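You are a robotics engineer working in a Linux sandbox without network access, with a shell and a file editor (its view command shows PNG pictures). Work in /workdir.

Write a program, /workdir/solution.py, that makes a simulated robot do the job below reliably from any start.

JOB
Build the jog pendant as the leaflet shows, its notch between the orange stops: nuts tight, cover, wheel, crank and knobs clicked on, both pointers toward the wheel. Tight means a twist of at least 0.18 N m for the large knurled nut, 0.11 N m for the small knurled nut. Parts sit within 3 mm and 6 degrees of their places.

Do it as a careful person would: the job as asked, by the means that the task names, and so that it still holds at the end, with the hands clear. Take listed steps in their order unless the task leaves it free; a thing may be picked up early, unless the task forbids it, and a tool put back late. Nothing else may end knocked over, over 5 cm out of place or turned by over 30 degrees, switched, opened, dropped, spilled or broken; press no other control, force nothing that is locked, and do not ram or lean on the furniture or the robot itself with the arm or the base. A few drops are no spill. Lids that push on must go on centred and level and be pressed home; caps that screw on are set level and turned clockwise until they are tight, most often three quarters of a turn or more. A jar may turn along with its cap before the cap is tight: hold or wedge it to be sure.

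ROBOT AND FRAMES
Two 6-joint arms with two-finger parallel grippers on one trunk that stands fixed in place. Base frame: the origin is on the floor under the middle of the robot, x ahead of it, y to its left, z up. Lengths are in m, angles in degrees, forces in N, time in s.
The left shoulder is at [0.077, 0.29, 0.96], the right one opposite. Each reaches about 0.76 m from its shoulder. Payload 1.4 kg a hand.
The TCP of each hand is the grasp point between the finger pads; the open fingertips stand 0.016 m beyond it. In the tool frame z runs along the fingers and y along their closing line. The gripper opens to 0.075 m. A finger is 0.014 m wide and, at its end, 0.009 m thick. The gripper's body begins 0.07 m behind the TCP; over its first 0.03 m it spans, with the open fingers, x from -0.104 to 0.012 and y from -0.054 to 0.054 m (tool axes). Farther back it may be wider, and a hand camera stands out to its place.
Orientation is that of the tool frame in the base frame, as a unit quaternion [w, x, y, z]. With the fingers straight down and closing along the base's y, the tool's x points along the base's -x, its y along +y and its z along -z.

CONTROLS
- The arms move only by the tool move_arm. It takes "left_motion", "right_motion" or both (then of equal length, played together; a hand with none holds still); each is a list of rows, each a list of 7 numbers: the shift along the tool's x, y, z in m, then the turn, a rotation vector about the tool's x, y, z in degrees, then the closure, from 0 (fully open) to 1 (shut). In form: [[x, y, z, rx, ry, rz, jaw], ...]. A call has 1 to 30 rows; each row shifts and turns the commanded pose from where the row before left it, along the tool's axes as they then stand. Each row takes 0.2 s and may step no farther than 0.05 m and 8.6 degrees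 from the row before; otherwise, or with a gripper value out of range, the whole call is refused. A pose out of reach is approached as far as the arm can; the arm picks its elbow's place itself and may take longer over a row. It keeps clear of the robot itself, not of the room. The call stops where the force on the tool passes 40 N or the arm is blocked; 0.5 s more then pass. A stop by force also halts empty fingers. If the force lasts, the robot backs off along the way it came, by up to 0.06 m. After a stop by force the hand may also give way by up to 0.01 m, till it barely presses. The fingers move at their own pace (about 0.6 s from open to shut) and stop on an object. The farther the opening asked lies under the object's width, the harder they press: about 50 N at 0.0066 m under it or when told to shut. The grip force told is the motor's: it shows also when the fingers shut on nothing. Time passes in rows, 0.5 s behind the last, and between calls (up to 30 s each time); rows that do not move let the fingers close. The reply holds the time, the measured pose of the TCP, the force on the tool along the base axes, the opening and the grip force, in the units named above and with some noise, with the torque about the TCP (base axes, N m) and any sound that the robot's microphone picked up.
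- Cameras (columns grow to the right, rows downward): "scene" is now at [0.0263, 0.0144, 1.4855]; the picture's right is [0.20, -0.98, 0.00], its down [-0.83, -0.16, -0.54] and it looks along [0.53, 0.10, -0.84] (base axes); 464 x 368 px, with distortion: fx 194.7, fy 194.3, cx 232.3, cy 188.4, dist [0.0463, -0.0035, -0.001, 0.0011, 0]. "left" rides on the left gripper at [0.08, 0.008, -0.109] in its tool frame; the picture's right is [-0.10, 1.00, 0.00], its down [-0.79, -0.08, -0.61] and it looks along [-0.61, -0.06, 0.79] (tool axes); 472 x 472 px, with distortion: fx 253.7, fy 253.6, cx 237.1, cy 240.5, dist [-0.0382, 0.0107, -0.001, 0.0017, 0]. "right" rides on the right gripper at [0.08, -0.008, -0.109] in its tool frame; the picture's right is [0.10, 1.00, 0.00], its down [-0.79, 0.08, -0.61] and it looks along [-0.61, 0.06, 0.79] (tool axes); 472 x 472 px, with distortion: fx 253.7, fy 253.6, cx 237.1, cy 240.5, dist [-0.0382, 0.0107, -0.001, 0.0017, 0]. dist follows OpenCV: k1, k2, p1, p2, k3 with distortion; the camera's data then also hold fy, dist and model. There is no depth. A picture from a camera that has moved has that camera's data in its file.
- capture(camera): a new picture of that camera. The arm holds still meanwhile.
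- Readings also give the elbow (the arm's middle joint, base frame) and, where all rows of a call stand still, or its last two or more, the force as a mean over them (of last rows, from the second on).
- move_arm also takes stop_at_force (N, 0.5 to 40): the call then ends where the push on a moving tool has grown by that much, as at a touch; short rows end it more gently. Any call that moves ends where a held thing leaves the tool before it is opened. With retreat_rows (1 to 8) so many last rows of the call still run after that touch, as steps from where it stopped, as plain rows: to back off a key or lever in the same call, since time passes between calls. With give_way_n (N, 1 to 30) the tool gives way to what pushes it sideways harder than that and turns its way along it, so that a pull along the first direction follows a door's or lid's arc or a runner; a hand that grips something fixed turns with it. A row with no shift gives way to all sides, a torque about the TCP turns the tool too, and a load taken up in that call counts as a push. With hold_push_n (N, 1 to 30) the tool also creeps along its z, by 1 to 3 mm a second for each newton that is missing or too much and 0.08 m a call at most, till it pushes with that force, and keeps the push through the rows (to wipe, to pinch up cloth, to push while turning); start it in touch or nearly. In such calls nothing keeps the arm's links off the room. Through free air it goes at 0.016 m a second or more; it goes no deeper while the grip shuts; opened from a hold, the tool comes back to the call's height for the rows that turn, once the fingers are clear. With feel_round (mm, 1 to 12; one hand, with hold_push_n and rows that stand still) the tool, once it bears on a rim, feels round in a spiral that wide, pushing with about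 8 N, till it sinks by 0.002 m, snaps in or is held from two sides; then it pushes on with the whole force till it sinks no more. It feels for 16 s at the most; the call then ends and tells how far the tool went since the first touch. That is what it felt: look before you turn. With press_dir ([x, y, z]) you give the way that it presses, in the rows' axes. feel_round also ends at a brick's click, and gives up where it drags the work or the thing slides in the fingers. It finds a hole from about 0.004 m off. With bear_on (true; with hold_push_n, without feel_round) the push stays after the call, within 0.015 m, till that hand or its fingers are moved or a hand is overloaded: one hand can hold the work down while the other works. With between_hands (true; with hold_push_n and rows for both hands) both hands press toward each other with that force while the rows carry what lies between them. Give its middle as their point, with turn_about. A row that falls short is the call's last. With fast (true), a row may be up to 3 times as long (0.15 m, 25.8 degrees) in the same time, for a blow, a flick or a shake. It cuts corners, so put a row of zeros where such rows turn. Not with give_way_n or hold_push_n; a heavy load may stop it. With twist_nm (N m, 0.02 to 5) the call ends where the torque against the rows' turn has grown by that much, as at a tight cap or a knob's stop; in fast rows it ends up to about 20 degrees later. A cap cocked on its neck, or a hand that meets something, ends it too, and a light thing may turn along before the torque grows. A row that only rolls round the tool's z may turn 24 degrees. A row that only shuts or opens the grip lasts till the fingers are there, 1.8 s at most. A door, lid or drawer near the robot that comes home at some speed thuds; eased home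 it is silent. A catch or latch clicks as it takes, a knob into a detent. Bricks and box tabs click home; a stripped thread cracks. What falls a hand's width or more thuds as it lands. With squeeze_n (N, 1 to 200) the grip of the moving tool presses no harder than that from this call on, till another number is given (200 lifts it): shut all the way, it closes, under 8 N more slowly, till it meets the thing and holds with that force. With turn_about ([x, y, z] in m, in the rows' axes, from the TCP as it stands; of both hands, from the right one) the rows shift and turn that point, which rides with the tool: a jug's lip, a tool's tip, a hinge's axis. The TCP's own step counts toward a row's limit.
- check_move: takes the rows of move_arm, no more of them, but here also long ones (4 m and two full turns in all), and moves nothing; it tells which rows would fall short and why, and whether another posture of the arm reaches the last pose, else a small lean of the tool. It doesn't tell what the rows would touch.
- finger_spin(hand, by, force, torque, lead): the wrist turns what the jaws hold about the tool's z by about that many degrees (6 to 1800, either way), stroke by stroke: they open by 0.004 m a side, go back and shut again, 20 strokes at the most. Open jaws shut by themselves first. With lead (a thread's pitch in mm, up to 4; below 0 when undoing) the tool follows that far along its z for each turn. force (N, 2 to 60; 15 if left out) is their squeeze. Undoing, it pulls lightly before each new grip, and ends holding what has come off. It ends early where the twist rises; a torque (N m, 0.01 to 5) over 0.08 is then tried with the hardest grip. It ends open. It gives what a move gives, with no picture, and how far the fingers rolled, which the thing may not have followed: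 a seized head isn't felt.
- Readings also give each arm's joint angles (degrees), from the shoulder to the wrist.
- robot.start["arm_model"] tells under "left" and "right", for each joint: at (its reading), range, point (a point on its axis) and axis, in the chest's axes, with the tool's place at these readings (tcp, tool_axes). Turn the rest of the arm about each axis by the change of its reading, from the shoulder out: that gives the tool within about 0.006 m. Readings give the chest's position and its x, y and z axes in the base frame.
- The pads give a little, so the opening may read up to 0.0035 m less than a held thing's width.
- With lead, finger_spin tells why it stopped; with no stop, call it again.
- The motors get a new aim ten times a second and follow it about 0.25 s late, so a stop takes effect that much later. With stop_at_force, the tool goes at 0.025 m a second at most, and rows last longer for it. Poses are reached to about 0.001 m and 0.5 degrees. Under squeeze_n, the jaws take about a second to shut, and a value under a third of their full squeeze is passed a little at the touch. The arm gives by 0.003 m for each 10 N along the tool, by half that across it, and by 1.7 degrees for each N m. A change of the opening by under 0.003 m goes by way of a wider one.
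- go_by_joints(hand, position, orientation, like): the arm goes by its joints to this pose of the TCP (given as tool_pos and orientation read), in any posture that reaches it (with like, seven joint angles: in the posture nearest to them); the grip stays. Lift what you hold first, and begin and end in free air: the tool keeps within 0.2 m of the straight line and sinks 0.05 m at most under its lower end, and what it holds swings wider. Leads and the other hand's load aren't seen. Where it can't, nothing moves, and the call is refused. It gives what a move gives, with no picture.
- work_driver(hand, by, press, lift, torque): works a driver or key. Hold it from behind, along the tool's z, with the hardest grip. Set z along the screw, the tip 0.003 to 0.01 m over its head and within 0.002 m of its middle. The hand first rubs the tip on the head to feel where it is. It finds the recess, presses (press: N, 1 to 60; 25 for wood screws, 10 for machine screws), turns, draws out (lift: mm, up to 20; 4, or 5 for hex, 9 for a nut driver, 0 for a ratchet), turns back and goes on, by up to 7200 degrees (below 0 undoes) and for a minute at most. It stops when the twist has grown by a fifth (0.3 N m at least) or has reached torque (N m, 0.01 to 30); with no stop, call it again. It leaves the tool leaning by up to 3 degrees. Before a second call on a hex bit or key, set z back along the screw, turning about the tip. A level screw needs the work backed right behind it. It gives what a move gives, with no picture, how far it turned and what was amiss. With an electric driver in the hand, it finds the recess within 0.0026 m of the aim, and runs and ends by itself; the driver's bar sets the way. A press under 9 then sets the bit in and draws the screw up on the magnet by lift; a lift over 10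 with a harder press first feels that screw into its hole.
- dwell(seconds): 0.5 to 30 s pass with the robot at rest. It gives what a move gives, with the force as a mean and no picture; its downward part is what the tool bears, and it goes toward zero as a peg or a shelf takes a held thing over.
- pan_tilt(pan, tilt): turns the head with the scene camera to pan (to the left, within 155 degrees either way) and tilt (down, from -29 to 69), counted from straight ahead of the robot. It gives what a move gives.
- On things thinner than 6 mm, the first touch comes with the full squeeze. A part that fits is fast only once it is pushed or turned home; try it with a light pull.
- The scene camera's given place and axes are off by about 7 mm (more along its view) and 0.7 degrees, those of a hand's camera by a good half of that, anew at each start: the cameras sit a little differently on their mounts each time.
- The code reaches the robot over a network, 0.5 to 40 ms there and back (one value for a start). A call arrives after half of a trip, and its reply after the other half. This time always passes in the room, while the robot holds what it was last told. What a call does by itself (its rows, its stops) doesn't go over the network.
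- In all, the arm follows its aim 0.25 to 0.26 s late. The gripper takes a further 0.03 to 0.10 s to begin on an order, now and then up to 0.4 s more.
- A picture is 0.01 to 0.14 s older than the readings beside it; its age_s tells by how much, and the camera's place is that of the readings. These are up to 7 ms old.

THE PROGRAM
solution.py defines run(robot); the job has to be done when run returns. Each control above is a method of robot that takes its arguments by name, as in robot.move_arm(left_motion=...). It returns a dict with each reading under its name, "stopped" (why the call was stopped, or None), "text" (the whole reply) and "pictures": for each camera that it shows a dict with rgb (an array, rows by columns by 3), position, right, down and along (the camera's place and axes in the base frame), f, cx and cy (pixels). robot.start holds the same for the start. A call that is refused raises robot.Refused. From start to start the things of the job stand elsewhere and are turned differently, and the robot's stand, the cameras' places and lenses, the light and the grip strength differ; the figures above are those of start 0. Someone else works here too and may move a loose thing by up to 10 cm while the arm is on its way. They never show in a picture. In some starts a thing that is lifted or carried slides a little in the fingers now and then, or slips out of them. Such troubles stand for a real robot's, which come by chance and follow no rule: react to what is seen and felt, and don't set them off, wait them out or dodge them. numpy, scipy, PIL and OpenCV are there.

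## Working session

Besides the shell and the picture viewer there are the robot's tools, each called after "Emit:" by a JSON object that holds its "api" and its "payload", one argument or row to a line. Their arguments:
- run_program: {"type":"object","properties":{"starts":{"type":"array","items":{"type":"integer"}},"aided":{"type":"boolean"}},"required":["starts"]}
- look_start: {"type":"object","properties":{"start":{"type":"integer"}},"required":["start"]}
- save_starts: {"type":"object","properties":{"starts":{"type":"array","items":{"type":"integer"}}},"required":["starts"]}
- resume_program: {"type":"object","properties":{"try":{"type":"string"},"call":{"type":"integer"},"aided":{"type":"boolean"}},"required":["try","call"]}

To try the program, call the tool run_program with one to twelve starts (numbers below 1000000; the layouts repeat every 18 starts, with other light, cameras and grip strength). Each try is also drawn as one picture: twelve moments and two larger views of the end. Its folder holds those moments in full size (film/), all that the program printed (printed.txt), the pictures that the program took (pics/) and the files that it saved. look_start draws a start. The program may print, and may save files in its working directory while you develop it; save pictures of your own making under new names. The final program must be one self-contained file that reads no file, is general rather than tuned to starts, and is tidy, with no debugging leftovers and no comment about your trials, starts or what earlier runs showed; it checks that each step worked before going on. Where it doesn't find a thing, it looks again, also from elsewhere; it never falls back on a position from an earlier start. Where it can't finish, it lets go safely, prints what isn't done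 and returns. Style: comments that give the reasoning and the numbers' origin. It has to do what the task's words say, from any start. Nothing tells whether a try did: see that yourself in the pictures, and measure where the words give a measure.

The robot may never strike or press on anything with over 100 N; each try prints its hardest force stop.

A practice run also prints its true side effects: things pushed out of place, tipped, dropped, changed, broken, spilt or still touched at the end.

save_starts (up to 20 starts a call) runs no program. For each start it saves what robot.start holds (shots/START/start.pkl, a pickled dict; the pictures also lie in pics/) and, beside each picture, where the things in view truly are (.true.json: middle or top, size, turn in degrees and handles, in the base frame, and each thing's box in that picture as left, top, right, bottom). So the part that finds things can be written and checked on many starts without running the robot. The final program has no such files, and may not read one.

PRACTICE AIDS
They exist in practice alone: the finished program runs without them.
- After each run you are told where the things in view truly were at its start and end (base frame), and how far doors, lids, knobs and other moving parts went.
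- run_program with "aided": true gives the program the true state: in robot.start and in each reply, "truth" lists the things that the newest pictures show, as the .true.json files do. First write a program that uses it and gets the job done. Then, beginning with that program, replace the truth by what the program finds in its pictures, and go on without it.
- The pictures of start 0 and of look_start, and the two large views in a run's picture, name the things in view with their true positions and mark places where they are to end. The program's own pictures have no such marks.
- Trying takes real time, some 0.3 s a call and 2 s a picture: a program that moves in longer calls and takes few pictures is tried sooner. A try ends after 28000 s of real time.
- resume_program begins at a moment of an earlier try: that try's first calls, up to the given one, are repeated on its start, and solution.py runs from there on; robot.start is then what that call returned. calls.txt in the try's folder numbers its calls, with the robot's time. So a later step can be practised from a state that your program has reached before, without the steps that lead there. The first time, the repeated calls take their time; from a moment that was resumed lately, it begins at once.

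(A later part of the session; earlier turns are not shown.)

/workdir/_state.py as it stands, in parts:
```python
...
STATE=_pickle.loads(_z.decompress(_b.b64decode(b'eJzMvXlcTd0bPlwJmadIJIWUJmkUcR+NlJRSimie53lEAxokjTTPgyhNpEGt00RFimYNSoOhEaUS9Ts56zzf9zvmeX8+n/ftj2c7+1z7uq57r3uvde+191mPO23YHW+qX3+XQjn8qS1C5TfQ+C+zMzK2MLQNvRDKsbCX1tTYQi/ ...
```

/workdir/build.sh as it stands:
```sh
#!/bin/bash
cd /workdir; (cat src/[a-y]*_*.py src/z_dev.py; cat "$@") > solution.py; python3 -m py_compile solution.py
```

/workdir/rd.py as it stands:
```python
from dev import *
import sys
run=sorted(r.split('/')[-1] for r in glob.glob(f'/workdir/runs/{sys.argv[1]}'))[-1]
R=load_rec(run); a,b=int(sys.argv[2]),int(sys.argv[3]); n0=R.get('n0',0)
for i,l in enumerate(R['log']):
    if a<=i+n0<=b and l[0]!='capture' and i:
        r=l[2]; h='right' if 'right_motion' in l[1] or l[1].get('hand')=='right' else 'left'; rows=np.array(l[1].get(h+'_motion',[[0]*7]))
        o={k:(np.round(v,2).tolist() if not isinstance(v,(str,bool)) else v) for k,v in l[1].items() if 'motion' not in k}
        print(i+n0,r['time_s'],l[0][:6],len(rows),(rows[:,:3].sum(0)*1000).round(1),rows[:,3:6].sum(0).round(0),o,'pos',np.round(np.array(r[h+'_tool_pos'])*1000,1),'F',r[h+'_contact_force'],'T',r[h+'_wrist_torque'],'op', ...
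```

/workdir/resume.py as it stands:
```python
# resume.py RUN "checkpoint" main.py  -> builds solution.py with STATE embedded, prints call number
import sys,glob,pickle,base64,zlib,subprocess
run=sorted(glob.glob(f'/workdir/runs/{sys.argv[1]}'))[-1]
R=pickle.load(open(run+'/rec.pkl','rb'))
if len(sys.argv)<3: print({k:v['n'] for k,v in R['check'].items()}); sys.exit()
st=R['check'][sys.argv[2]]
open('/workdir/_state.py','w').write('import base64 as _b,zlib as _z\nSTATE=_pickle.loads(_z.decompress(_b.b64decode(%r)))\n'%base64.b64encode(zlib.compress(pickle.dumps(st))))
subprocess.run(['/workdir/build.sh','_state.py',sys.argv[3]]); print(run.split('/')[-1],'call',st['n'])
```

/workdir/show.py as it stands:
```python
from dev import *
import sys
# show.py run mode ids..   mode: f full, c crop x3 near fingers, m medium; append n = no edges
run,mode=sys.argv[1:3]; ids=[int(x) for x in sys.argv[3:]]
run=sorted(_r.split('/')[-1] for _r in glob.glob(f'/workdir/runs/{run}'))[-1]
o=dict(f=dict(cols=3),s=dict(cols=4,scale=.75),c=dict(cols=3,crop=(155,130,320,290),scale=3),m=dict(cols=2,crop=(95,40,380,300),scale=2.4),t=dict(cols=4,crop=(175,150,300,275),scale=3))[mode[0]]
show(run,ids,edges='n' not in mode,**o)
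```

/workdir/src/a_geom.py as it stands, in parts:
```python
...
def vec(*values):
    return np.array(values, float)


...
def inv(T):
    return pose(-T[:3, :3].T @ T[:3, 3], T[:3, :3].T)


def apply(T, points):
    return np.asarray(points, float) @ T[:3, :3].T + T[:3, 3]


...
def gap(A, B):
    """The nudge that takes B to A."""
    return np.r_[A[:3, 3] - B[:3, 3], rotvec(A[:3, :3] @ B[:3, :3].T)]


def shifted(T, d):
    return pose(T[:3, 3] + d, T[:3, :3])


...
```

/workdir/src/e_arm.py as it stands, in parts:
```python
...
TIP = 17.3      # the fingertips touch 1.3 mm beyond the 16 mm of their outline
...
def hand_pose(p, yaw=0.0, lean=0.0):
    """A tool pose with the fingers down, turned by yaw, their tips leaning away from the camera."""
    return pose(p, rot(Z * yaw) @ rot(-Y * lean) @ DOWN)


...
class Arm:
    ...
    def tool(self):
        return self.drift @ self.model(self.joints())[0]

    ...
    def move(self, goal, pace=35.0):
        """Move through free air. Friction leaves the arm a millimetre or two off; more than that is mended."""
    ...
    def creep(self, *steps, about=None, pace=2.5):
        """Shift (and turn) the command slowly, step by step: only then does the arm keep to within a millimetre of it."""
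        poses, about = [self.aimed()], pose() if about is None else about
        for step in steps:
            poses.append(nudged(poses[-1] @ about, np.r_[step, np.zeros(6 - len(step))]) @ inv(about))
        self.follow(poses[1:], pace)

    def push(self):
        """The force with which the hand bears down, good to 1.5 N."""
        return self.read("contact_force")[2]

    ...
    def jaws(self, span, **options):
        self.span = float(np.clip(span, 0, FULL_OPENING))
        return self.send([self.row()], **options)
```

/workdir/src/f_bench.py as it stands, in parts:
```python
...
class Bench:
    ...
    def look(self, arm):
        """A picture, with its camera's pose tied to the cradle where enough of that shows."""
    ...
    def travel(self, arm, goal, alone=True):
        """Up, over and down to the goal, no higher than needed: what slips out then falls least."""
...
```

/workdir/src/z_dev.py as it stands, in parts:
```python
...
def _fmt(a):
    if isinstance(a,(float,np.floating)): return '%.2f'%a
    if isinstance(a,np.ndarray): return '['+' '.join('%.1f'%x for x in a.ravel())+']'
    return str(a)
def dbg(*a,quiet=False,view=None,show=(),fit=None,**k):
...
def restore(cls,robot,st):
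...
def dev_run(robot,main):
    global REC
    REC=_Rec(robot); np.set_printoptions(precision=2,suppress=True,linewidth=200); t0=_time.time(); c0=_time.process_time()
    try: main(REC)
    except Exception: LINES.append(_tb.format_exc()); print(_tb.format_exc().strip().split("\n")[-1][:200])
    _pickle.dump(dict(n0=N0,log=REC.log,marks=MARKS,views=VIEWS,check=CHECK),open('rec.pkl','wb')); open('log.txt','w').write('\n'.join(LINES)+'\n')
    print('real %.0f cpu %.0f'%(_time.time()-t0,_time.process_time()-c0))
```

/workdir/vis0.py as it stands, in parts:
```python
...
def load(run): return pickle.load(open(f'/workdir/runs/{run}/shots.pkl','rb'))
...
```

```bash
cd /workdir && grep -n "look  " runs/024_start5/log.txt | awk '$2>=600' | head -30; python3 rd.py 024_start5 618 628
```

```text
97: 601  840s look  #30
101: 602  840s look  #31
104: 604  843s look  #32
107: 606  844s look  #33
110: 608  845s look  #34
113: 610  846s look  #35
116: 612  847s look  #36
119: 614  848s look  #37
122: 616  850s look  #38
125: 618  851s look  #39
128: 620  852s look  #40
131: 622  854s look  #41
134: 624  855s look  #42
137: 627  858s look  #43
140: 629  865s look  #44
143: 631  867s look  #45
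146: 633  868s look  #46
149: 635  870s look  #47
152: 637  872s look  #48
155: 639  874s look  #49
158: 641  875s look  #50
161: 643  876s look  #51
164: 645  878s look  #52
167: 647  880s look  #53
170: 649  881s look  #54
173: 652  884s look  #55
176: 654  889s look  #56
179: 656  891s look  #57
182: 658  892s look  #58
185: 661  897s look  #59
619 852.3 move_a 1 [-0.8  0.3 -0.5] [-0.  0.  6.] {} pos [359.3 130.6 805.8] F [-1.3, 2.2, 2.9] T [0.0, 0.09, 0.05] op 0.023 
621 853.6 move_a 1 [-0.1  0.1  1.7] [ 0. -0.  6.] {} pos [359.7 130.6 806. ] F [-1.3, 0.6, 1.3] T [-0.05, -0.03, 0.08] op 0.023 
623 854.8 move_a 1 [-0.5 -0.1 -0.1] [-0. -0.  6.] {} pos [360.5 132.2 806. ] F [-2.9, 2.3, 3.1] T [-0.13, -0.19, 0.38] op 0.0236 
625 856.1 move_a 1 [0. 0. 0.] [0. 0. 0.] {'squeeze_n': 200} pos [360.9 131.7 806. ] F [-1.2, 0.5, 0.0] T [0.05, 0.02, 0.05] op 0.0313 
626 858.2 move_a 8 [ 5.7 -1.6  0.2] [ -0.  -0. -60.] {} pos [356.6 129.7 802.4] F [3.7, -3.2, -0.4] T [0.05, 0.02, -0.02] op 0.0314 
628 864.9 move_a 1 [0. 0. 0.] [0. 0. 0.] {'squeeze_n': 8} pos [356.  130.2 801.5] F [1.3, -1.2, 0.0] T [0.11, -0.03, -0.19] op 0.0233 
```

```bash
cd /workdir && python3 show.py 024_start5 mn 32 41 42 54
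```

```text
(no output)
```

View /workdir/v/a.png

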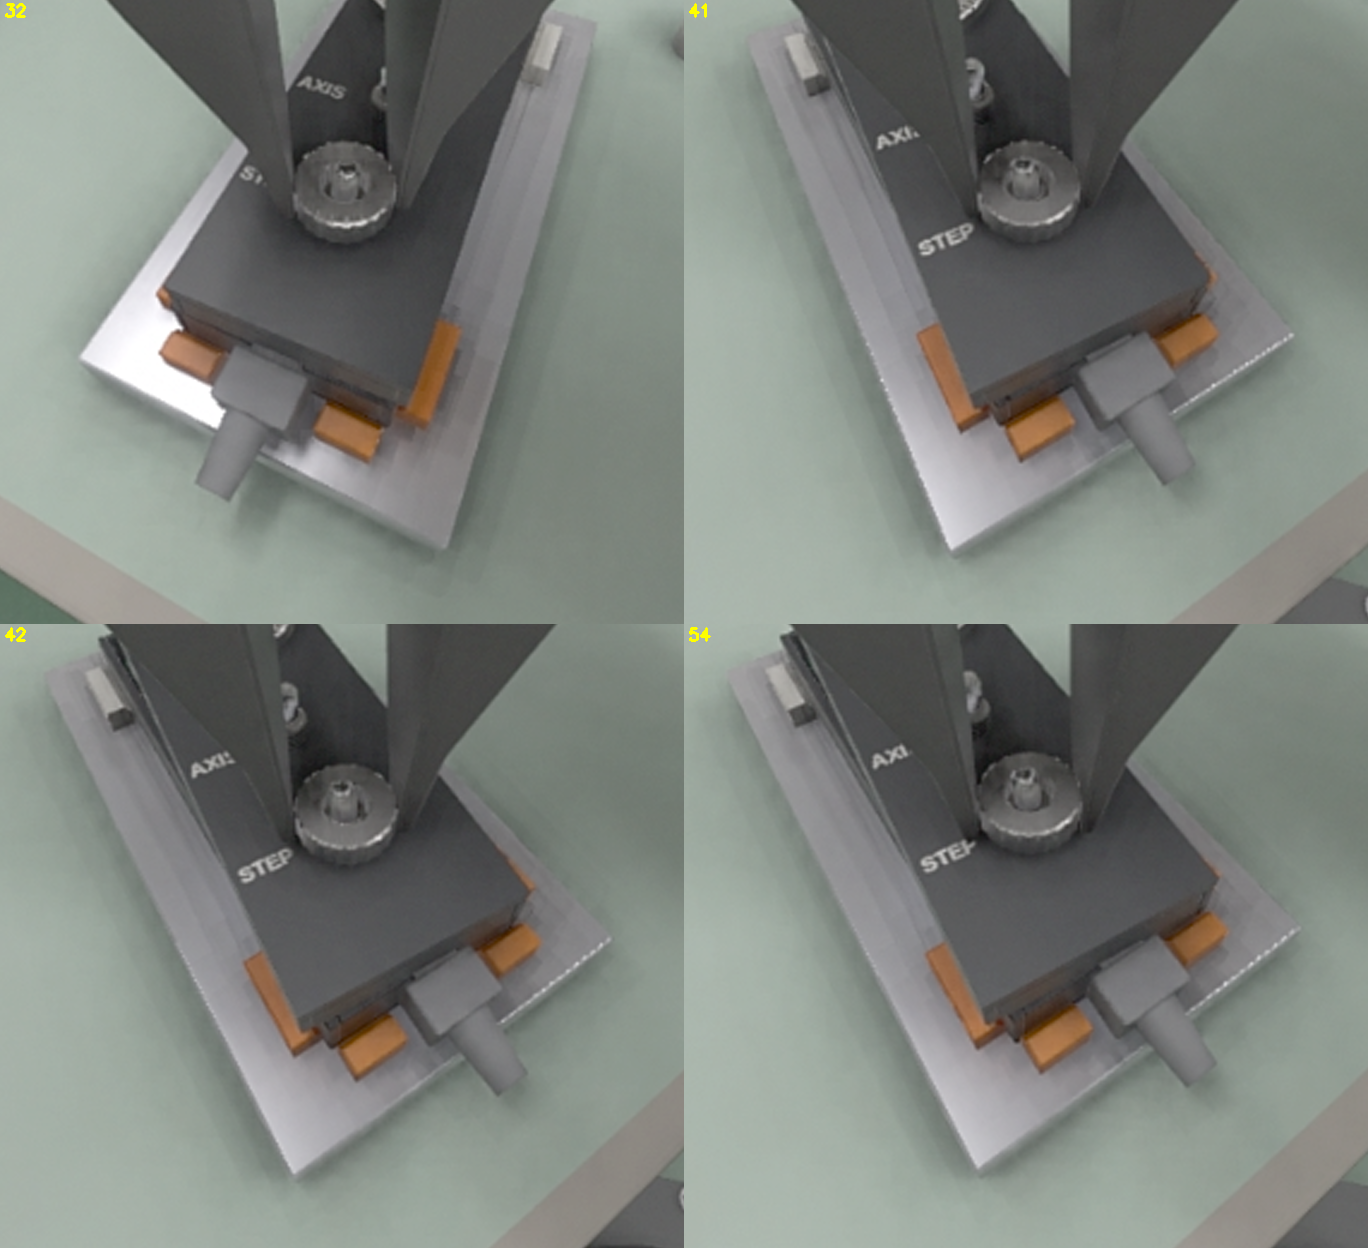

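```bash
cd /workdir && for r in 023_start5 023_start1 023_start3; do echo == $r; grep -n -i "snap\|pop\|click\|cover" runs/$r/log.txt | grep -v "found\|inspect\|errand" | cut -c1-170 | head -22; done; ls runs/024_start5; head -c 1500 runs/024_start5/printed.txt
```

```text
== 023_start5
591: 407  597s passing cover [1.9 1.1 -20.4 -0.3 0.3 0.2] 0.50
611: 415  606s standing cover [-0.5 -0.4 -1.5 -0.7 -0.2 0.6] 2.90
612: 416  608s   >> move_arm heard: snap
617: 417  608s shoved cover [-0.4 -0.3 -0.5 -1.1 -0.4 0.6] 8.20
622: 419  611s eased cover [-0.4 -0.2 -0.6 -1.1 -0.2 0.7] 3.90
627: 426  620s seated front cover 0.61 [0.6 0.5 1.7 0.3 -0.6 -0.6] [0.4 -0.1 34.0] [True, True] #181
628: 426  620s CHECKPOINT cover
852: 610  876s   >> move_arm heard: pop stopped in row 8 (left hand): the force on the tool passed its limit at 40 N (the readings are from after the stop); the commanded
925: 702 1018s   >> move_arm heard: snap
929: 708 1028s   >> move_arm heard: pop
== 023_start1
923: 598  776s passing cover [-0.0 -1.5 -20.7 -0.2 0.2 -0.1] -0.20
959: 613  795s   >> move_arm heard: snap
964: 614  795s standing cover [0.2 -0.5 -0.8 -0.3 -0.2 0.3] 4.70
969: 616  797s shoved cover [-2.0 -0.5 -0.4 -0.3 -0.7 0.3] 7.80
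974: 618  800s eased cover [0.2 -0.4 -0.8 -0.6 -0.3 0.3] 4.80
979: 625  810s seated front cover 0.62 [-0.3 0.3 -0.0 -0.2 0.3 -0.2] [0.0 -0.6 32.3] [True, True] #268
980: 625  810s CHECKPOINT cover
1296: 814 1056s   >> move_arm heard: pop stopped in row 14 (left hand): the held thing left the tool; the commanded pose is now the measured one
1388: 934 1234s   >> move_arm heard: snap
1391: 937 1240s   >> move_arm heard: pop
== 023_start3
1157: 689  895s passing cover [-0.4 -0.0 -21.9 0.2 -0.2 0.3] 0.90
1168: 694  902s   >> move_arm heard: snap
1173: 695  902s standing cover [1.2 -0.1 -0.6 0.1 -0.2 -0.0] 3.40
1178: 697  904s shoved cover [1.1 0.0 -0.6 0.0 -0.3 0.0] 8.30
1183: 699  907s eased cover [1.0 0.0 -0.5 0.2 -0.3 -0.0] 4.40
1188: 707  920s seated front cover 0.67 [-0.0 0.2 0.7 -0.2 0.0 0.0] [-0.2 0.2 33.0] [True, True] #302
1189: 707  920s CHECKPOINT cover
1641:1002 1327s   >> move_arm heard: pop stopped in row 5 (left hand): the torque grew by the amount asked; the commanded pose is now the measured one
calls.txt
film
film.png
log.txt
pics
printed.txt
rec.pkl
solution.py
real 272 cpu 27
```

```bash
cd /workdir && grep -n "heard\|T cover\|seated" runs/024_start5/log.txt | cut -c1-200; grep -n -i "snap\|pop" runs/024_start5/calls.txt | head; head -3 runs/024_start5/calls.txt | cut -c1-200; python3 - <<'E'
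import pickle
R=pickle.load(open('runs/024_start5/rec.pkl','rb'))
for i,(n,k,r) in enumerate(R['log']):
    if 'truth' in r and i<3 or i in (60,73,95):
        print(i,n)
        for t in r.get('truth',[]): print('  ',{k:v for k,v in t.items() if k not in('box',)})
E
```

```text
3: 530    0s T cover [400 130 780] -91 0
79: 587  820s seated small nut 0.55 [0.7 -0.1 -3.4 0.8 -2.6 -0.0] [-43.6 -0.2 49.3] [True, True] #24
80: 587  820s T cover [400 130 780] -90 0 d nut [356 130 793] -130 0
1 2.7 s move_arm
2 5.1 s move_arm
3 5.1 s capture
0 start
   {'name': 'back shell', 'centre': [0.4, 0.13, 0.763], 'size': [0.058, 0.156, 0.018], 'yaw': -90.0, 'tilt': 0, 'foot_top_z': [0.754, 0.772]}
   {'name': 'circuit board', 'centre': [0.406, 0.13, 0.77], 'size': [0.049, 0.132, 0.018], 'yaw': -90.0, 'tilt': 0, 'foot_top_z': [0.761, 0.778]}
   {'name': 'round encoder', 'centre': [0.446, 0.129, 0.786], 'size': [0.036, 0.035, 0.046], 'yaw': 115.0, 'tilt': 0, 'foot_top_z': [0.763, 0.809]}
   {'name': 'rotary switch', 'centre': [0.39, 0.13, 0.783], 'size': [0.02, 0.02, 0.04], 'yaw': 90.0, 'tilt': 0, 'foot_top_z': [0.763, 0.803]}
   {'name': 'rotary switch', 'centre': [0.356, 0.13, 0.783], 'size': [0.02, 0.02, 0.04], 'yaw': 90.0, 'tilt': 0, 'foot_top_z': [0.763, 0.803]}
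   {'name': 'cable gland', 'centre': [0.311, 0.13, 0.765], 'size': [0.019, 0.036, 0.014], 'yaw': -90.0, 'tilt': 2, 'foot_top_z': [0.758, 0.773]}
   {'name': 'scale ring', 'centre': [0.446, 0.13, 0.789], 'size': [0.055, 0.055, 0.006], 'yaw': -90.0, 'tilt': 0, 'foot_top_z': [0.786, 0.792]}
   {'name': 'front cover', 'centre': [0.4, 0.13, 0.78], 'size': [0.058, 0.156, 0.013], 'yaw': -91.0, 'tilt': 0, 'foot_top_z': [0.773, 0.787]}
   {'name': 'large knurled nut', 'centre': [0.407, -0.092, 0.744], 'size': [0.027, 0.025, 0.008], 'yaw': 103.0, 'tilt': 0, 'foot_top_z': [0.74, 0.748]}
   {'name': 'hand wheel', 'centre': [0.48, -0.075, 0.747], 'size': [0.046, 0.046, 0.014], 'yaw': 59.0, 'tilt': 0, 'foot_top_z': [0.74, 0.754]}
   {'name': 'crank handle', 'centre': [0.528, 0.12, 0.753], 'size': [0.013, 0.013, 0.027], 'yaw': 140.0, 'tilt': 0, 'foot_top_z': [0.74, 0.767]}
   {'name': 'small knurled nut', 'centre': [0.405, -0.193, 0.744], 'size': [0.024, 0.022, 0.008], 'yaw': -79.0, 'tilt': 0, 'foot_top_z': [0.74, 0.748]}
   {'name': 'small knurled nut', 'centre': [0.481, -0.217, 0.744], 'size': [0.024, 0.022, 0.008], 'yaw': 121.0, 'tilt': 0, 'foot_top_z': [0.74, 0.748]}
   {'name': 'selector knob', 'centre': [0.513, 0.038, 0.748], 'size': [0.021, 0.02, 0.016], 'yaw': -102.0, 'tilt': 0, 'foot_top_z': [0.74, 0.755]}
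   {'name': 'selector knob', 'centre': [0.576, 0.048, 0.748], 'size': [0.021, 0.02, 0.016], 'yaw': -90.0, 'tilt': 0, 'foot_top_z': [0.74, 0.755]}
   {'name': 'assembly cradle', 'centre': [0.4, 0.13, 0.752], 'size': [0.1, 0.19, 0.023], 'yaw': -90.0, 'tilt': 0, 'foot_top_z': [0.74, 0.763]}
1 capture
   {'name': 'back shell', 'centre': [0.4, 0.13, 0.763], 'size': [0.058, 0.156, 0.018], 'yaw': -90.0, 'tilt': 0, 'foot_top_z': [0.754, 0.772]}
   {'name': 'circuit board', 'centre': [0.406, 0.13, 0.77], 'size': [0.049, 0.132, 0.018], 'yaw': -90.0, 'tilt': 0, 'foot_top_z': [0.761, 0.778]}
   {'name': 'round encoder', 'centre': [0.446, 0.129, 0.786], 'size': [0.036, 0.035, 0.046], 'yaw': 115.0, 'tilt': 0, 'foot_top_z': [0.763, 0.809]}
   {'name': 'rotary switch', 'centre': [0.39, 0.13, 0.783], 'size': [0.02, 0.02, 0.04], 'yaw': 90.0, 'tilt': 0, 'foot_top_z': [0.763, 0.803]}
   {'name': 'rotary switch', 'centre': [0.356, 0.13, 0.783], 'size': [0.02, 0.02, 0.04], 'yaw': 90.0, 'tilt': 0, 'foot_top_z': [0.763, 0.803]}
   {'name': 'cable gland', 'centre': [0.311, 0.13, 0.765], 'size': [0.019, 0.036, 0.014], 'yaw': -90.0, 'tilt': 2, 'foot_top_z': [0.758, 0.773]}
   {'name': 'scale ring', 'centre': [0.446, 0.13, 0.789], 'size': [0.055, 0.055, 0.006], 'yaw': -90.0, 'tilt': 0, 'foot_top_z': [0.786, 0.792]}
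   {'name': 'front cover', 'centre': [0.4, 0.13, 0.78], 'size': [0.058, 0.156, 0.013], 'yaw': -91.0, 'tilt': 0, 'foot_top_z': [0.773, 0.787]}
   {'name': 'large knurled nut', 'centre': [0.407, -0.092, 0.744], 'size': [0.027, 0.025, 0.008], 'yaw': 103.0, 'tilt': 0, 'foot_top_z': [0.74, 0.748]}
   {'name': 'hand wheel', 'centre': [0.48, -0.075, 0.747], 'size': [0.046, 0.046, 0.014], 'yaw': 59.0, 'tilt': 0, 'foot_top_z': [0.74, 0.754]}
   {'name': 'crank handle', 'centre': [0.528, 0.12, 0.753], 'size': [0.013, 0.013, 0.027], 'yaw': 140.0, 'tilt': 0, 'foot_top_z': [0.74, 0.767]}
   {'name': 'small knurled nut', 'centre': [0.405, -0.193, 0.744], 'size': [0.024, 0.022, 0.008], 'yaw': -79.0, 'tilt': 0, 'foot_top_z': [0.74, 0.748]}
   {'name': 'small knurled nut', 'centre': [0.481, -0.217, 0.744], 'size': [0.024, 0.022, 0.008], 'yaw': 121.0, 'tilt': 0, 'foot_top_z': [0.74, 0.748]}
   {'name': 'selector knob', 'centre': [0.513, 0.038, 0.748], 'size': [0.021, 0.02, 0.016], 'yaw': -102.0, 'tilt': 0, 'foot_top_z': [0.74, 0.755]}
   {'name': 'selector knob', 'centre': [0.576, 0.048, 0.748], 'size': [0.021, 0.02, 0.016], 'yaw': -90.0, 'tilt': 0, 'foot_top_z': [0.74, 0.755]}
   {'name': 'assembly cradle', 'centre': [0.4, 0.13, 0.752], 'size': [0.1, 0.19, 0.023], 'yaw': -90.0, 'tilt': 0, 'foot_top_z': [0.74, 0.763]}
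2 move_arm
   {'name': 'back shell', 'centre': [0.4, 0.13, 0.763], 'size': [0.058, 0.156, 0.018], 'yaw': -90.0, 'tilt': 0, 'foot_top_z': [0.754, 0.772]}
   {'name': 'circuit board', 'centre': [0.406, 0.13, 0.77], 'size': [0.049, 0.132, 0.018], 'yaw': -90.0, 'tilt': 0, 'foot_top_z': [0.761, 0.778]}
   {'name': 'round encoder', 'centre': [0.446, 0.129, 0.786], 'size': [0.036, 0.035, 0.046], 'yaw': 115.0, 'tilt': 0, 'foot_top_z': [0.763, 0.809]}
   {'name': 'rotary switch', 'centre': [0.39, 0.13, 0.783], 'size': [0.02, 0.02, 0.04], 'yaw': 90.0, 'tilt': 0, 'foot_top_z': [0.763, 0.803]}
   {'name': 'rotary switch', 'centre': [0.356, 0.13, 0.783], 'size': [0.02, 0.02, 0.04], 'yaw': 90.0, 'tilt': 0, 'foot_top_z': [0.763, 0.803]}
   {'name': 'cable gland', 'centre': [0.311, 0.13, 0.765], 'size': [0.019, 0.036, 0.014], 'yaw': -90.0, 'tilt': 2, 'foot_top_z': [0.758, 0.773]}
   {'name': 'scale ring', 'centre': [0.446, 0.13, 0.789], 'size': [0.055, 0.055, 0.006], 'yaw': -90.0, 'tilt': 0, 'foot_top_z': [0.786, 0.792]}
   {'name': 'front cover', 'centre': [0.4, 0.13, 0.78], 'size': [0.058, 0.156, 0.013], 'yaw': -91.0, 'tilt': 0, 'foot_top_z': [0.773, 0.787]}
   {'name': 'large knurled nut', 'centre': [0.407, -0.092, 0.744], 'size': [0.027, 0.025, 0.008], 'yaw': 103.0, 'tilt': 0, 'foot_top_z': [0.74, 0.748]}
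   {'name': 'hand wheel', 'centre': [0.48, -0.075, 0.747], 'size': [0.046, 0.046, 0.014], 'yaw': 59.0, 'tilt': 0, 'foot_top_z': [0.74, 0.754]}
   {'name': 'crank handle', 'centre': [0.528, 0.12, 0.753], 'size': [0.013, 0.013, 0.027], 'yaw': 140.0, 'tilt': 0, 'foot_top_z': [0.74, 0.767]}
   {'name': 'small knurled nut', 'centre': [0.405, -0.193, 0.744], 'size': [0.024, 0.022, 0.008], 'yaw': -79.0, 'tilt': 0, 'foot_top_z': [0.74, 0.748]}
   {'name': 'small knurled nut', 'centre': [0.481, -0.217, 0.744], 'size': [0.024, 0.022, 0.008], 'yaw': 121.0, 'tilt': 0, 'foot_top_z': [0.74, 0.748]}
   {'name': 'selector knob', 'centre': [0.513, 0.038, 0.748], 'size': [0.021, 0.02, 0.016], 'yaw': -102.0, 'tilt': 0, 'foot_top_z': [0.74, 0.755]}
   {'name': 'selector knob', 'centre': [0.576, 0.048, 0.748], 'size': [0.021, 0.02, 0.016], 'yaw': -90.0, 'tilt': 0, 'foot_top_z': [0.74, 0.755]}
   {'name': 'board rest', 'centre': [0.354, 0.348, 0.748], 'size': [0.066, 0.12, 0.016], 'yaw': -82.0, 'tilt': 0, 'foot_top_z': [0.74, 0.756]}
60 move_arm
   {'name': 'back shell', 'centre': [0.4, 0.13, 0.763], 'size': [0.058, 0.156, 0.018], 'yaw': -90.0, 'tilt': 0, 'foot_top_z': [0.754, 0.772]}
   {'name': 'circuit board', 'centre': [0.406, 0.13, 0.77], 'size': [0.049, 0.132, 0.018], 'yaw': -90.0, 'tilt': 0, 'foot_top_z': [0.761, 0.778]}
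   {'name': 'round encoder', 'centre': [0.446, 0.13, 0.786], 'size': [0.036, 0.035, 0.046], 'yaw': 115.0, 'tilt': 0, 'foot_top_z': [0.763, 0.809]}
   {'name': 'rotary switch', 'centre': [0.39, 0.13, 0.783], 'size': [0.02, 0.02, 0.04], 'yaw': 90.0, 'tilt': 0, 'foot_top_z': [0.763, 0.803]}
   {'name': 'rotary switch', 'centre': [0.356, 0.13, 0.783], 'size': [0.02, 0.02, 0.04], 'yaw': 90.0, 'tilt': 0, 'foot_top_z': [0.763, 0.803]}
   {'name': 'cable gland', 'centre': [0.311, 0.13, 0.765], 'size': [0.019, 0.036, 0.014], 'yaw': -90.0, 'tilt': 3, 'foot_top_z': [0.758, 0.773]}
   {'name': 'scale ring', 'centre': [0.446, 0.13, 0.789], 'size': [0.055, 0.055, 0.006], 'yaw': -90.0, 'tilt': 0, 'foot_top_z': [0.786, 0.792]}
   {'name': 'front cover', 'centre': [0.4, 0.13, 0.78], 'size': [0.058, 0.156, 0.013], 'yaw': -90.0, 'tilt': 0, 'foot_top_z': [0.773, 0.786]}
   {'name': 'large knurled nut', 'centre': [0.407, -0.092, 0.744], 'size': [0.027, 0.025, 0.008], 'yaw': 103.0, 'tilt': 0, 'foot_top_z': [0.74, 0.748]}
   {'name': 'hand wheel', 'centre': [0.48, -0.075, 0.747], 'size': [0.046, 0.046, 0.014], 'yaw': 59.0, 'tilt': 0, 'foot_top_z': [0.74, 0.754]}
   {'name': 'crank handle', 'centre': [0.528, 0.12, 0.753], 'size': [0.013, 0.013, 0.027], 'yaw': 140.0, 'tilt': 0, 'foot_top_z': [0.74, 0.767]}
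   {'name': 'small knurled nut', 'centre': [0.356, 0.13, 0.793], 'size': [0.024, 0.022, 0.008], 'yaw': -130.0, 'tilt': 0, 'foot_top_z': [0.789, 0.798]}
   {'name': 'small knurled nut', 'centre': [0.481, -0.217, 0.744], 'size': [0.024, 0.022, 0.008], 'yaw': 121.0, 'tilt': 0, 'foot_top_z': [0.74, 0.748]}
   {'name': 'selector knob', 'centre': [0.513, 0.038, 0.748], 'size': [0.021, 0.02, 0.016], 'yaw': -102.0, 'tilt': 0, 'foot_top_z': [0.74, 0.755]}
   {'name': 'selector knob', 'centre': [0.576, 0.048, 0.748], 'size': [0.021, 0.02, 0.016], 'yaw': -90.0, 'tilt': 0, 'foot_top_z': [0.74, 0.755]}
   {'name': 'board rest', 'centre': [0.354, 0.348, 0.748], 'size': [0.066, 0.12, 0.016], 'yaw': -82.0, 'tilt': 0, 'foot_top_z': [0.74, 0.756]}
73 capture
   {'name': 'back shell', 'centre': [0.4, 0.13, 0.763], 'size': [0.058, 0.156, 0.018], 'yaw': -90.0, 'tilt': 0, 'foot_top_z': [0.754, 0.772]}
   {'name': 'circuit board', 'centre': [0.406, 0.13, 0.77], 'size': [0.049, 0.132, 0.018], 'yaw': -90.0, 'tilt': 0, 'foot_top_z': [0.761, 0.778]}
   {'name': 'round encoder', 'centre': [0.446, 0.13, 0.786], 'size': [0.036, 0.035, 0.046], 'yaw': 115.0, 'tilt': 0, 'foot_top_z': [0.763, 0.809]}
   {'name': 'rotary switch', 'centre': [0.39, 0.13, 0.783], 'size': [0.02, 0.02, 0.04], 'yaw': 90.0, 'tilt': 0, 'foot_top_z': [0.763, 0.803]}
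   {'name': 'rotary switch', 'centre': [0.356, 0.13, 0.783], 'size': [0.02, 0.02, 0.04], 'yaw': 90.0, 'tilt': 0, 'foot_top_z': [0.763, 0.803]}
   {'name': 'cable gland', 'centre': [0.311, 0.13, 0.765], 'size': [0.019, 0.036, 0.014], 'yaw': -90.0, 'tilt': 3, 'foot_top_z': [0.757, 0.773]}
   {'name': 'scale ring', 'centre': [0.446, 0.13, 0.789], 'size': [0.055, 0.055, 0.006], 'yaw': -90.0, 'tilt': 0, 'foot_top_z': [0.786, 0.792]}
   {'name': 'front cover', 'centre': [0.4, 0.13, 0.78], 'size': [0.058, 0.156, 0.013], 'yaw': -90.0, 'tilt': 0, 'foot_top_z': [0.773, 0.786]}
   {'name': 'large knurled nut', 'centre': [0.407, -0.092, 0.744], 'size': [0.027, 0.025, 0.008], 'yaw': 103.0, 'tilt': 0, 'foot_top_z': [0.74, 0.748]}
   {'name': 'hand wheel', 'centre': [0.48, -0.075, 0.747], 'size': [0.046, 0.046, 0.014], 'yaw': 59.0, 'tilt': 0, 'foot_top_z': [0.74, 0.754]}
   {'name': 'crank handle', 'centre': [0.528, 0.12, 0.753], 'size': [0.013, 0.013, 0.027], 'yaw': 140.0, 'tilt': 0, 'foot_top_z': [0.74, 0.767]}
   {'name': 'small knurled nut', 'centre': [0.356, 0.13, 0.793], 'size': [0.024, 0.022, 0.008], 'yaw': -130.0, 'tilt': 0, 'foot_top_z': [0.789, 0.797]}
   {'name': 'small knurled nut', 'centre': [0.481, -0.217, 0.744], 'size': [0.024, 0.022, 0.008], 'yaw': 121.0, 'tilt': 0, 'foot_top_z': [0.74, 0.748]}
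   {'name': 'selector knob', 'centre': [0.513, 0.038, 0.748], 'size': [0.021, 0.02, 0.016], 'yaw': -102.0, 'tilt': 0, 'foot_top_z': [0.74, 0.755]}
   {'name': 'selector knob', 'centre': [0.576, 0.048, 0.748], 'size': [0.021, 0.02, 0.016], 'yaw': -90.0, 'tilt': 0, 'foot_top_z': [0.74, 0.755]}
   {'name': 'assembly cradle', 'centre': [0.4, 0.13, 0.752], 'size': [0.1, 0.19, 0.023], 'yaw': -90.0, 'tilt': 0, 'foot_top_z': [0.74, 0.763]}
95 capture
   {'name': 'back shell', 'centre': [0.4, 0.13, 0.763], 'size': [0.058, 0.156, 0.018], 'yaw': -90.0, 'tilt': 0, 'foot_top_z': [0.754, 0.772]}
   {'name': 'circuit board', 'centre': [0.406, 0.13, 0.77], 'size': [0.049, 0.132, 0.018], 'yaw': -92.0, 'tilt': 0, 'foot_top_z': [0.761, 0.778]}
   {'name': 'round encoder', 'centre': [0.446, 0.126, 0.787], 'size': [0.036, 0.035, 0.046], 'yaw': 114.0, 'tilt': 5, 'foot_top_z': [0.762, 0.812]}
   {'name': 'rotary switch', 'centre': [0.39, 0.13, 0.783], 'size': [0.02, 0.02, 0.04], 'yaw': 89.0, 'tilt': 2, 'foot_top_z': [0.763, 0.804]}
   {'name': 'rotary switch', 'centre': [0.356, 0.133, 0.784], 'size': [0.02, 0.02, 0.04], 'yaw': 88.0, 'tilt': 5, 'foot_top_z': [0.763, 0.804]}
   {'name': 'cable gland', 'centre': [0.311, 0.131, 0.765], 'size': [0.019, 0.036, 0.014], 'yaw': -90.0, 'tilt': 4, 'foot_top_z': [0.757, 0.773]}
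   {'name': 'scale ring', 'centre': [0.446, 0.126, 0.79], 'size': [0.055, 0.055, 0.006], 'yaw': -95.0, 'tilt': 1, 'foot_top_z': [0.786, 0.794]}
   {'name': 'front cover', 'centre': [0.4, 0.13, 0.78], 'size': [0.058, 0.156, 0.013], 'yaw': -95.0, 'tilt': 1, 'foot_top_z': [0.772, 0.788]}
   {'name': 'large knurled nut', 'centre': [0.407, -0.092, 0.744], 'size': [0.027, 0.025, 0.008], 'yaw': 103.0, 'tilt': 0, 'foot_top_z': [0.74, 0.748]}
   {'name': 'hand wheel', 'centre': [0.48, -0.075, 0.747], 'size': [0.046, 0.046, 0.014], 'yaw': 59.0, 'tilt': 0, 'foot_top_z': [0.74, 0.754]}
   {'name': 'crank handle', 'centre': [0.528, 0.12, 0.753], 'size': [0.013, 0.013, 0.027], 'yaw': 140.0, 'tilt': 0, 'foot_top_z': [0.74, 0.767]}
   {'name': 'small knurled nut', 'centre': [0.356, 0.133, 0.793], 'size': [0.024, 0.022, 0.008], 'yaw': 178.0, 'tilt': 1, 'foot_top_z': [0.789, 0.797]}
   {'name': 'small knurled nut', 'centre': [0.481, -0.217, 0.744], 'size': [0.024, 0.022, 0.008], 'yaw': 121.0, 'tilt': 0, 'foot_top_z': [0.74, 0.748]}
   {'name': 'selector knob', 'centre': [0.513, 0.038, 0.748], 'size': [0.021, 0.02, 0.016], 'yaw': -102.0, 'tilt': 0, 'foot_top_z': [0.74, 0.755]}
   {'name': 'selector knob', 'centre': [0.576, 0.048, 0.748], 'size': [0.021, 0.02, 0.016], 'yaw': -90.0, 'tilt': 0, 'foot_top_z': [0.74, 0.755]}
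   {'name': 'assembly cradle', 'centre': [0.4, 0.13, 0.752], 'size': [0.1, 0.19, 0.023], 'yaw': -90.0, 'tilt': 0, 'foot_top_z': [0.74, 0.763]}
```

```bash
cd /workdir
cat > t_probe.py <<'E'
def tr(b,*names):
    o=[]
    for t in b.link.state.get('truth',[]):
        if any(n in t['name'] for n in names) and t['centre'][2]>.765: o+=[t['name'][-5:],(np.array(t['centre'])*1000-(400,130,740)).round(),t['yaw']+90,t['tilt']]
    return ' '.join(_fmt(x) for x in o).replace('.00','').replace('.0 ',' ').replace('.0]',']')
def main(robot):
    b=restore(Job,robot,STATE); arm=b.arms[0]
    b.look(arm); dbg('T',tr(b,'cover'))
    arm.jaws(0,squeeze_n=200)
    goal=hand_pose((-62,0,46.5+TIP),0)
    goal=hand_pose((-27,19,46.5+TIP),0)
    b.travel(arm,shifted(goal,Z*25)); b.look(arm); arm.creep(gap(shifted(goal,Z*5),arm.tool()))
    for k in range(4):
        arm.creep(-Z*10); b.look(arm); dbg('press',arm.tool()[:3,3]-Z*TIP,arm.push(),b.link.sounds,tr(b,'cover'))
    arm.creep(Z*55); b.look(arm); dbg('after',tr(b,'cover'))
    arm.jaws(40); spike=vec(-44,0,63.3)
    for d,y in [(0,5),(0,8),(0,11),(14,2),(14,8),(20,2),(20,8),(26,2),(26,8),(26,14),(32,2),(32,8),(32,14),(38,8),(38,14),(46,8),(46,16),(56,12)]:
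        goal=hand_pose(spike+(-d,20+y,TIP+3),0)
        arm.move(shifted(goal,Z*4)); b.look(arm); arm.creep(gap(goal,arm.tool())); b.look(arm)
        out=[]
        for k in range(3 if d<38 else 5):
            arm.creep(-Z*6,pace=1.2); v=b.look(arm); p=apply(inv(arm.tool()),spike); out+=[vec(p[0],abs(p[1])-20,TIP-p[2]),'%.0f'%arm.push()]
            if arm.push()>4: break
        dbg('probe',d,y,*out,v.anchored,b.link.sounds[1:])
        arm.creep(Z*(6*k+12),pace=5)
def run(robot): dev_run(robot,main)
E
python3 resume.py 023_start5 ring t_probe.py
```

```text
023_start5 call 529
```

Emit:
{"api": "resume_program", "payload": {
  "try": "023_start5",
  "call": 529,
  "aided": true
}}

```text
start 5: the program ran to its end; ended at 1026 s after 228 calls; force stops 0; side effects: none; picture: runs/025_start5/film.png
truly, at the start (base frame, m): back shell middle [0.39, 0.247, 0.749], turned -100.0 degrees; circuit board middle [0.395, 0.4, 0.762], turned -133.0 degrees; round encoder middle [0.526, 0.483, 0.763], turned -7.0 degrees; rotary switch middle [0.524, 0.233, 0.76], turned 132.0 degrees; cable gland middle [0.547, 0.351, 0.747], turned -97.0 degrees; scale ring middle [0.563, -0.16, 0.743], turned -112.0 degrees; front cover middle [0.402, 0.019, 0.746], turned -88.0 degrees; large knurled nut middle [0.407, -0.092, 0.744], turned 103.0 degrees; hand wheel middle [0.48, -0.075, 0.747], turned 59.0 degrees; crank handle middle [0.528, 0.12, 0.753], turned 140.0 degrees; small knurled nut middle [0.405, -0.193, 0.744], turned -79.0 degrees; small knurled nut middle [0.481, -0.217, 0.744], turned 121.0 degrees; selector knob middle [0.513, 0.038, 0.748], turned -102.0 degrees; selector knob middle [0.576, 0.048, 0.748], turned -90.0 degrees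; handwheel pendant middle [0.41, -0.618, 1.022], turned -94.0 degrees; assembly cradle middle [0.4, 0.13, 0.752], turned -90.0 degrees
truly, at the end (base frame, m): back shell middle [0.4, 0.13, 0.763], turned -90.0 degrees; round encoder middle [0.446, 0.129, 0.786], turned 115.0 degrees; rotary switch middle [0.39, 0.13, 0.783], turned 90.0 degrees; cable gland middle [0.311, 0.13, 0.765], turned -90.0 degrees; scale ring middle [0.446, 0.129, 0.788], turned -90.0 degrees; front cover middle [0.4, 0.13, 0.779], turned -91.0 degrees; large knurled nut middle [0.407, -0.092, 0.744], turned 103.0 degrees; hand wheel middle [0.48, -0.075, 0.747], turned 59.0 degrees; crank handle middle [0.528, 0.12, 0.753], turned 140.0 degrees; small knurled nut middle [0.405, -0.193, 0.744], turned -79.0 degrees; small knurled nut middle [0.481, -0.217, 0.744], turned 121.0 degrees; selector knob middle [0.513, 0.038, 0.748], turned -102.0 degrees; selector knob middle [0.576, 0.048, 0.748], turned -90.0 degrees; assembly cradle middle [0.4, 0.13, 0.752], turned -90.0 degrees; board rest middle [0.354, 0.348, 0.748], turned -82.0 degrees; ring peg middle [0.335, -0.075, 0.748], turned -90.0 degrees
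real 262 cpu 34
```

```bash
cd /workdir; W=230 ./lg '025*' | cut -d' ' -f3-
```

```text
T cover [0 0 40] -1 0
>> move_arm heard: snap
press [-24.7 18.1 45.1] 5.20 ['snap'] cover [0 0 39] -1 0
press [-24.7 18.1 45.0] 9.20 ['snap'] cover [0 0 39] -1 0
press [-24.7 18.2 44.8] 13.70 ['snap'] cover [0 0 38] -1 0
press [-24.7 18.2 44.7] 18.70 ['snap'] cover [0 0 38] -1 0
after cover [0 0 39] -1 0
probe 0 5 [2.8 5.3 0.1] 4 [2.8 5.4 0.1] 7 True []
probe 0 8 [1.1 7.9 0.2] 2 [1.0 7.8 0.2] 5 True []
probe 0 11 [0.6 13.1 4.7] 2 [1.0 12.9 9.5] -1 [0.6 13.1 10.3] 4 True []
probe 14 2 [-15.6 1.5 4.9] 1 [-15.0 1.1 10.4] 1 [-16.0 1.5 12.3] 5 True []
probe 14 8 [-12.0 8.7 2.5] 2 [-12.4 9.3 8.1] 1 [-11.9 9.0 12.2] 2 True []
probe 20 2 [-21.0 2.3 5.2] 1 [-21.5 2.2 12.2] 0 [-21.5 2.1 12.2] 3 True []
probe 20 8 [-19.4 11.1 3.2] 1 [-18.2 10.8 9.1] 1 [-19.5 11.2 12.3] 2 True []
probe 26 2 [-25.0 0.9 2.7] 1 [-24.8 0.7 7.4] 2 [-25.2 0.9 12.3] 3 True []
probe 26 8 [-25.7 8.6 3.2] 2 [-25.3 8.8 9.7] -0 [-25.8 9.5 12.5] 2 True []
probe 26 14 [-25.7 15.5 3.0] 1 [-25.8 15.2 8.9] 2 [-26.8 15.4 15.6] 1 True []
probe 32 2 [-30.4 1.2 1.9] 0 [-31.4 1.7 8.5] 1 [-30.9 1.5 12.4] 2 True []
probe 32 8 [-32.9 9.7 4.2] 0 [-31.3 10.0 10.0] 2 [-31.1 9.8 12.6] 3 True []
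probe 32 14 [-30.9 15.4 0.8] 1 [-32.2 15.9 9.0] 1 [-31.5 16.1 14.4] 1 True []
probe 38 8 [-36.0 5.8 1.8] 1 [-36.5 6.0 7.5] 1 [-37.9 6.8 16.2] 0 [-37.8 6.7 18.1] 3 [-37.8 6.7 18.2] 6 True []
probe 38 14 [-38.0 15.5 2.8] 1 [-39.5 16.0 10.7] 0 [-39.3 15.8 15.2] 0 [-40.5 16.2 18.2] 5 True []
probe 46 8 [-47.4 7.1 4.3] 1 [-47.4 7.1 9.1] -1 [-46.3 6.5 15.1] 0 [-47.1 6.9 21.5] 2 [-47.8 6.5 28.3] 0 True []
probe 46 16 [-44.7 16.0 0.2] 1 [-44.4 16.3 7.5] 1 [-45.1 17.0 14.1] 1 [-44.8 17.4 20.4] 1 [-45.7 18.0 27.0] 0 True []
probe 56 12 [-56.4 11.8 4.5] 0 [-56.9 11.9 10.4] 1 [-57.5 12.0 16.6] -0 [-57.4 11.8 21.9] 2 [-57.2 11.6 27.6] 2 True []
```

```bash
cd /workdir && python3 rd.py 024_start5 649 673 | cut -c1-150; awk '$1>=649 && $1<=673' runs/024_start5/log.txt | grep "look left\|>>" | cut -c1-200
```

```text
650 882.3 move_a 1 [0. 0. 0.] [0. 0. 0.] {'squeeze_n': 200} pos [359.3 131.4 801.7] F [-0.8, 1.2, 1.6] T [0.01, -0.03, 0.05] op 0.0324 
651 884.4 move_a 8 [ 6.2 -1.1  1.2] [  0.  -0. -60.] {} pos [352.  128.1 802.1] F [-0.8, 1.1, 1.3] T [0.06, -0.06, -0.11] op 0.0322 
653 889.0 move_a 1 [0. 0. 0.] [0. 0. 0.] {'squeeze_n': 8} pos [351.8 128.9 801. ] F [3.9, -3.0, 0.1] T [0.03, 0.07, -0.02] op 0.0217 
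655 890.7 move_a 4 [-5.2  0.7 -0.2] [-2. -0. 29.] {} pos [353.7 134.1 801.7] F [-2.7, 1.3, 1.8] T [-0.11, -0.01, 0.05] op 0.0217 
657 892.3 move_a 4 [-2.1  0.2 -1.3] [ 2. -0. 31.] {} pos [356.8 134.6 802.6] F [-1.6, 0.8, 0.8] T [-0.01, -0.03, 0.07] op 0.0217 
659 894.5 move_a 1 [0. 0. 0.] [0. 0. 0.] {'squeeze_n': 200} pos [356.5 134.2 803. ] F [-3.7, 1.9, 0.5] T [-0.04, 0.04, -0.01] op 0.0322 
660 896.8 move_a 8 [ 6.1 -1.9  1.6] [ -0.  -0. -60.] {} pos [358.1 129.7 802.4] F [6.6, -1.8, -0.6] T [0.04, 0.09, -0.08] op 0.0318 
662 903.6 move_a 1 [0. 0. 0.] [0. 0. 0.] {'squeeze_n': 8} pos [356.5 129.1 801.8] F [7.6, -2.9, -1.2] T [0.12, 0.17, -0.18] op 0.0235 
664 905.9 move_a 4 [-3.4 -0.1 -1.6] [-0.  0. 30.] {} pos [358.9 133.  803.5] F [-0.5, 0.0, 0.3] T [0.01, 0.0, 0.03] op 0.023 
666 907.6 move_a 4 [-2.  -1.2 -1.4] [-0. -0. 30.] {} pos [359.8 131.1 803.9] F [-1.4, 1.2, 0.3] T [-0.11, -0.09, 0.3] op 0.0235 
668 909.7 move_a 1 [0. 0. 0.] [0. 0. 0.] {'squeeze_n': 200} pos [353.9 132.9 802.7] F [2.5, -1.4, 0.5] T [0.08, -0.01, 0.02] op 0.0324 
669 912.0 move_a 8 [ 6.4 -1.3  1.3] [ -1.  -1. -60.] {} pos [343.7 128.8 800. ] F [2.5, -1.9, 2.3] T [0.01, 0.09, -0.08] op 0.0325 
671 915.0 move_a 1 [0. 0. 0.] [0. 0. 0.] {'squeeze_n': 8} pos [341.  126.7 801.4] F [-1.6, -1.1, 0.7] T [0.04, 0.02, 0.04] op 0.0 
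673 916.8 move_a 4 [-7.3  1.2 -0.9] [-1.  1. 29.] {} pos [343.2 135.8 803.6] F [-6.9, 2.7, 2.1] T [0.02, -0.08, 0.06] op 0.0 
 649  881s look left off=[1.0 1.0 0.7 0.7 0.4 0.3] q=0.46 n=1076
 652  884s look left off=[0.0 -0.0 0.0 0.0 -0.0 -0.0] q=0.41 n=956
 654  889s look left off=[-1.1 -0.3 1.4 -1.0 0.5 -0.5] q=0.49 n=845
 656  891s look left off=[-0.3 -0.8 0.5 0.5 0.0 0.2] q=0.46 n=736
 658  892s look left off=[0.5 -0.0 0.8 0.4 0.6 -0.1] q=0.50 n=1144
 661  897s look left off=[0.0 0.0 0.0 -0.0 0.0 -0.0] q=0.42 n=915
 663  904s look left off=[0.0 -0.0 0.0 -0.0 0.0 -0.0] q=0.40 n=908
 665  906s look left off=[1.6 0.7 -0.7 -0.0 0.1 0.1] q=0.46 n=782
 667  908s look left off=[2.2 1.0 -0.8 -0.2 1.1 0.3] q=0.45 n=1101
 670  912s look left off=[-1.2 -0.2 0.3 -1.0 0.1 -0.3] q=0.47 n=904
 672  915s look left off=[-1.6 -1.4 -0.9 -0.7 -0.2 -0.3] q=0.53 n=931
```

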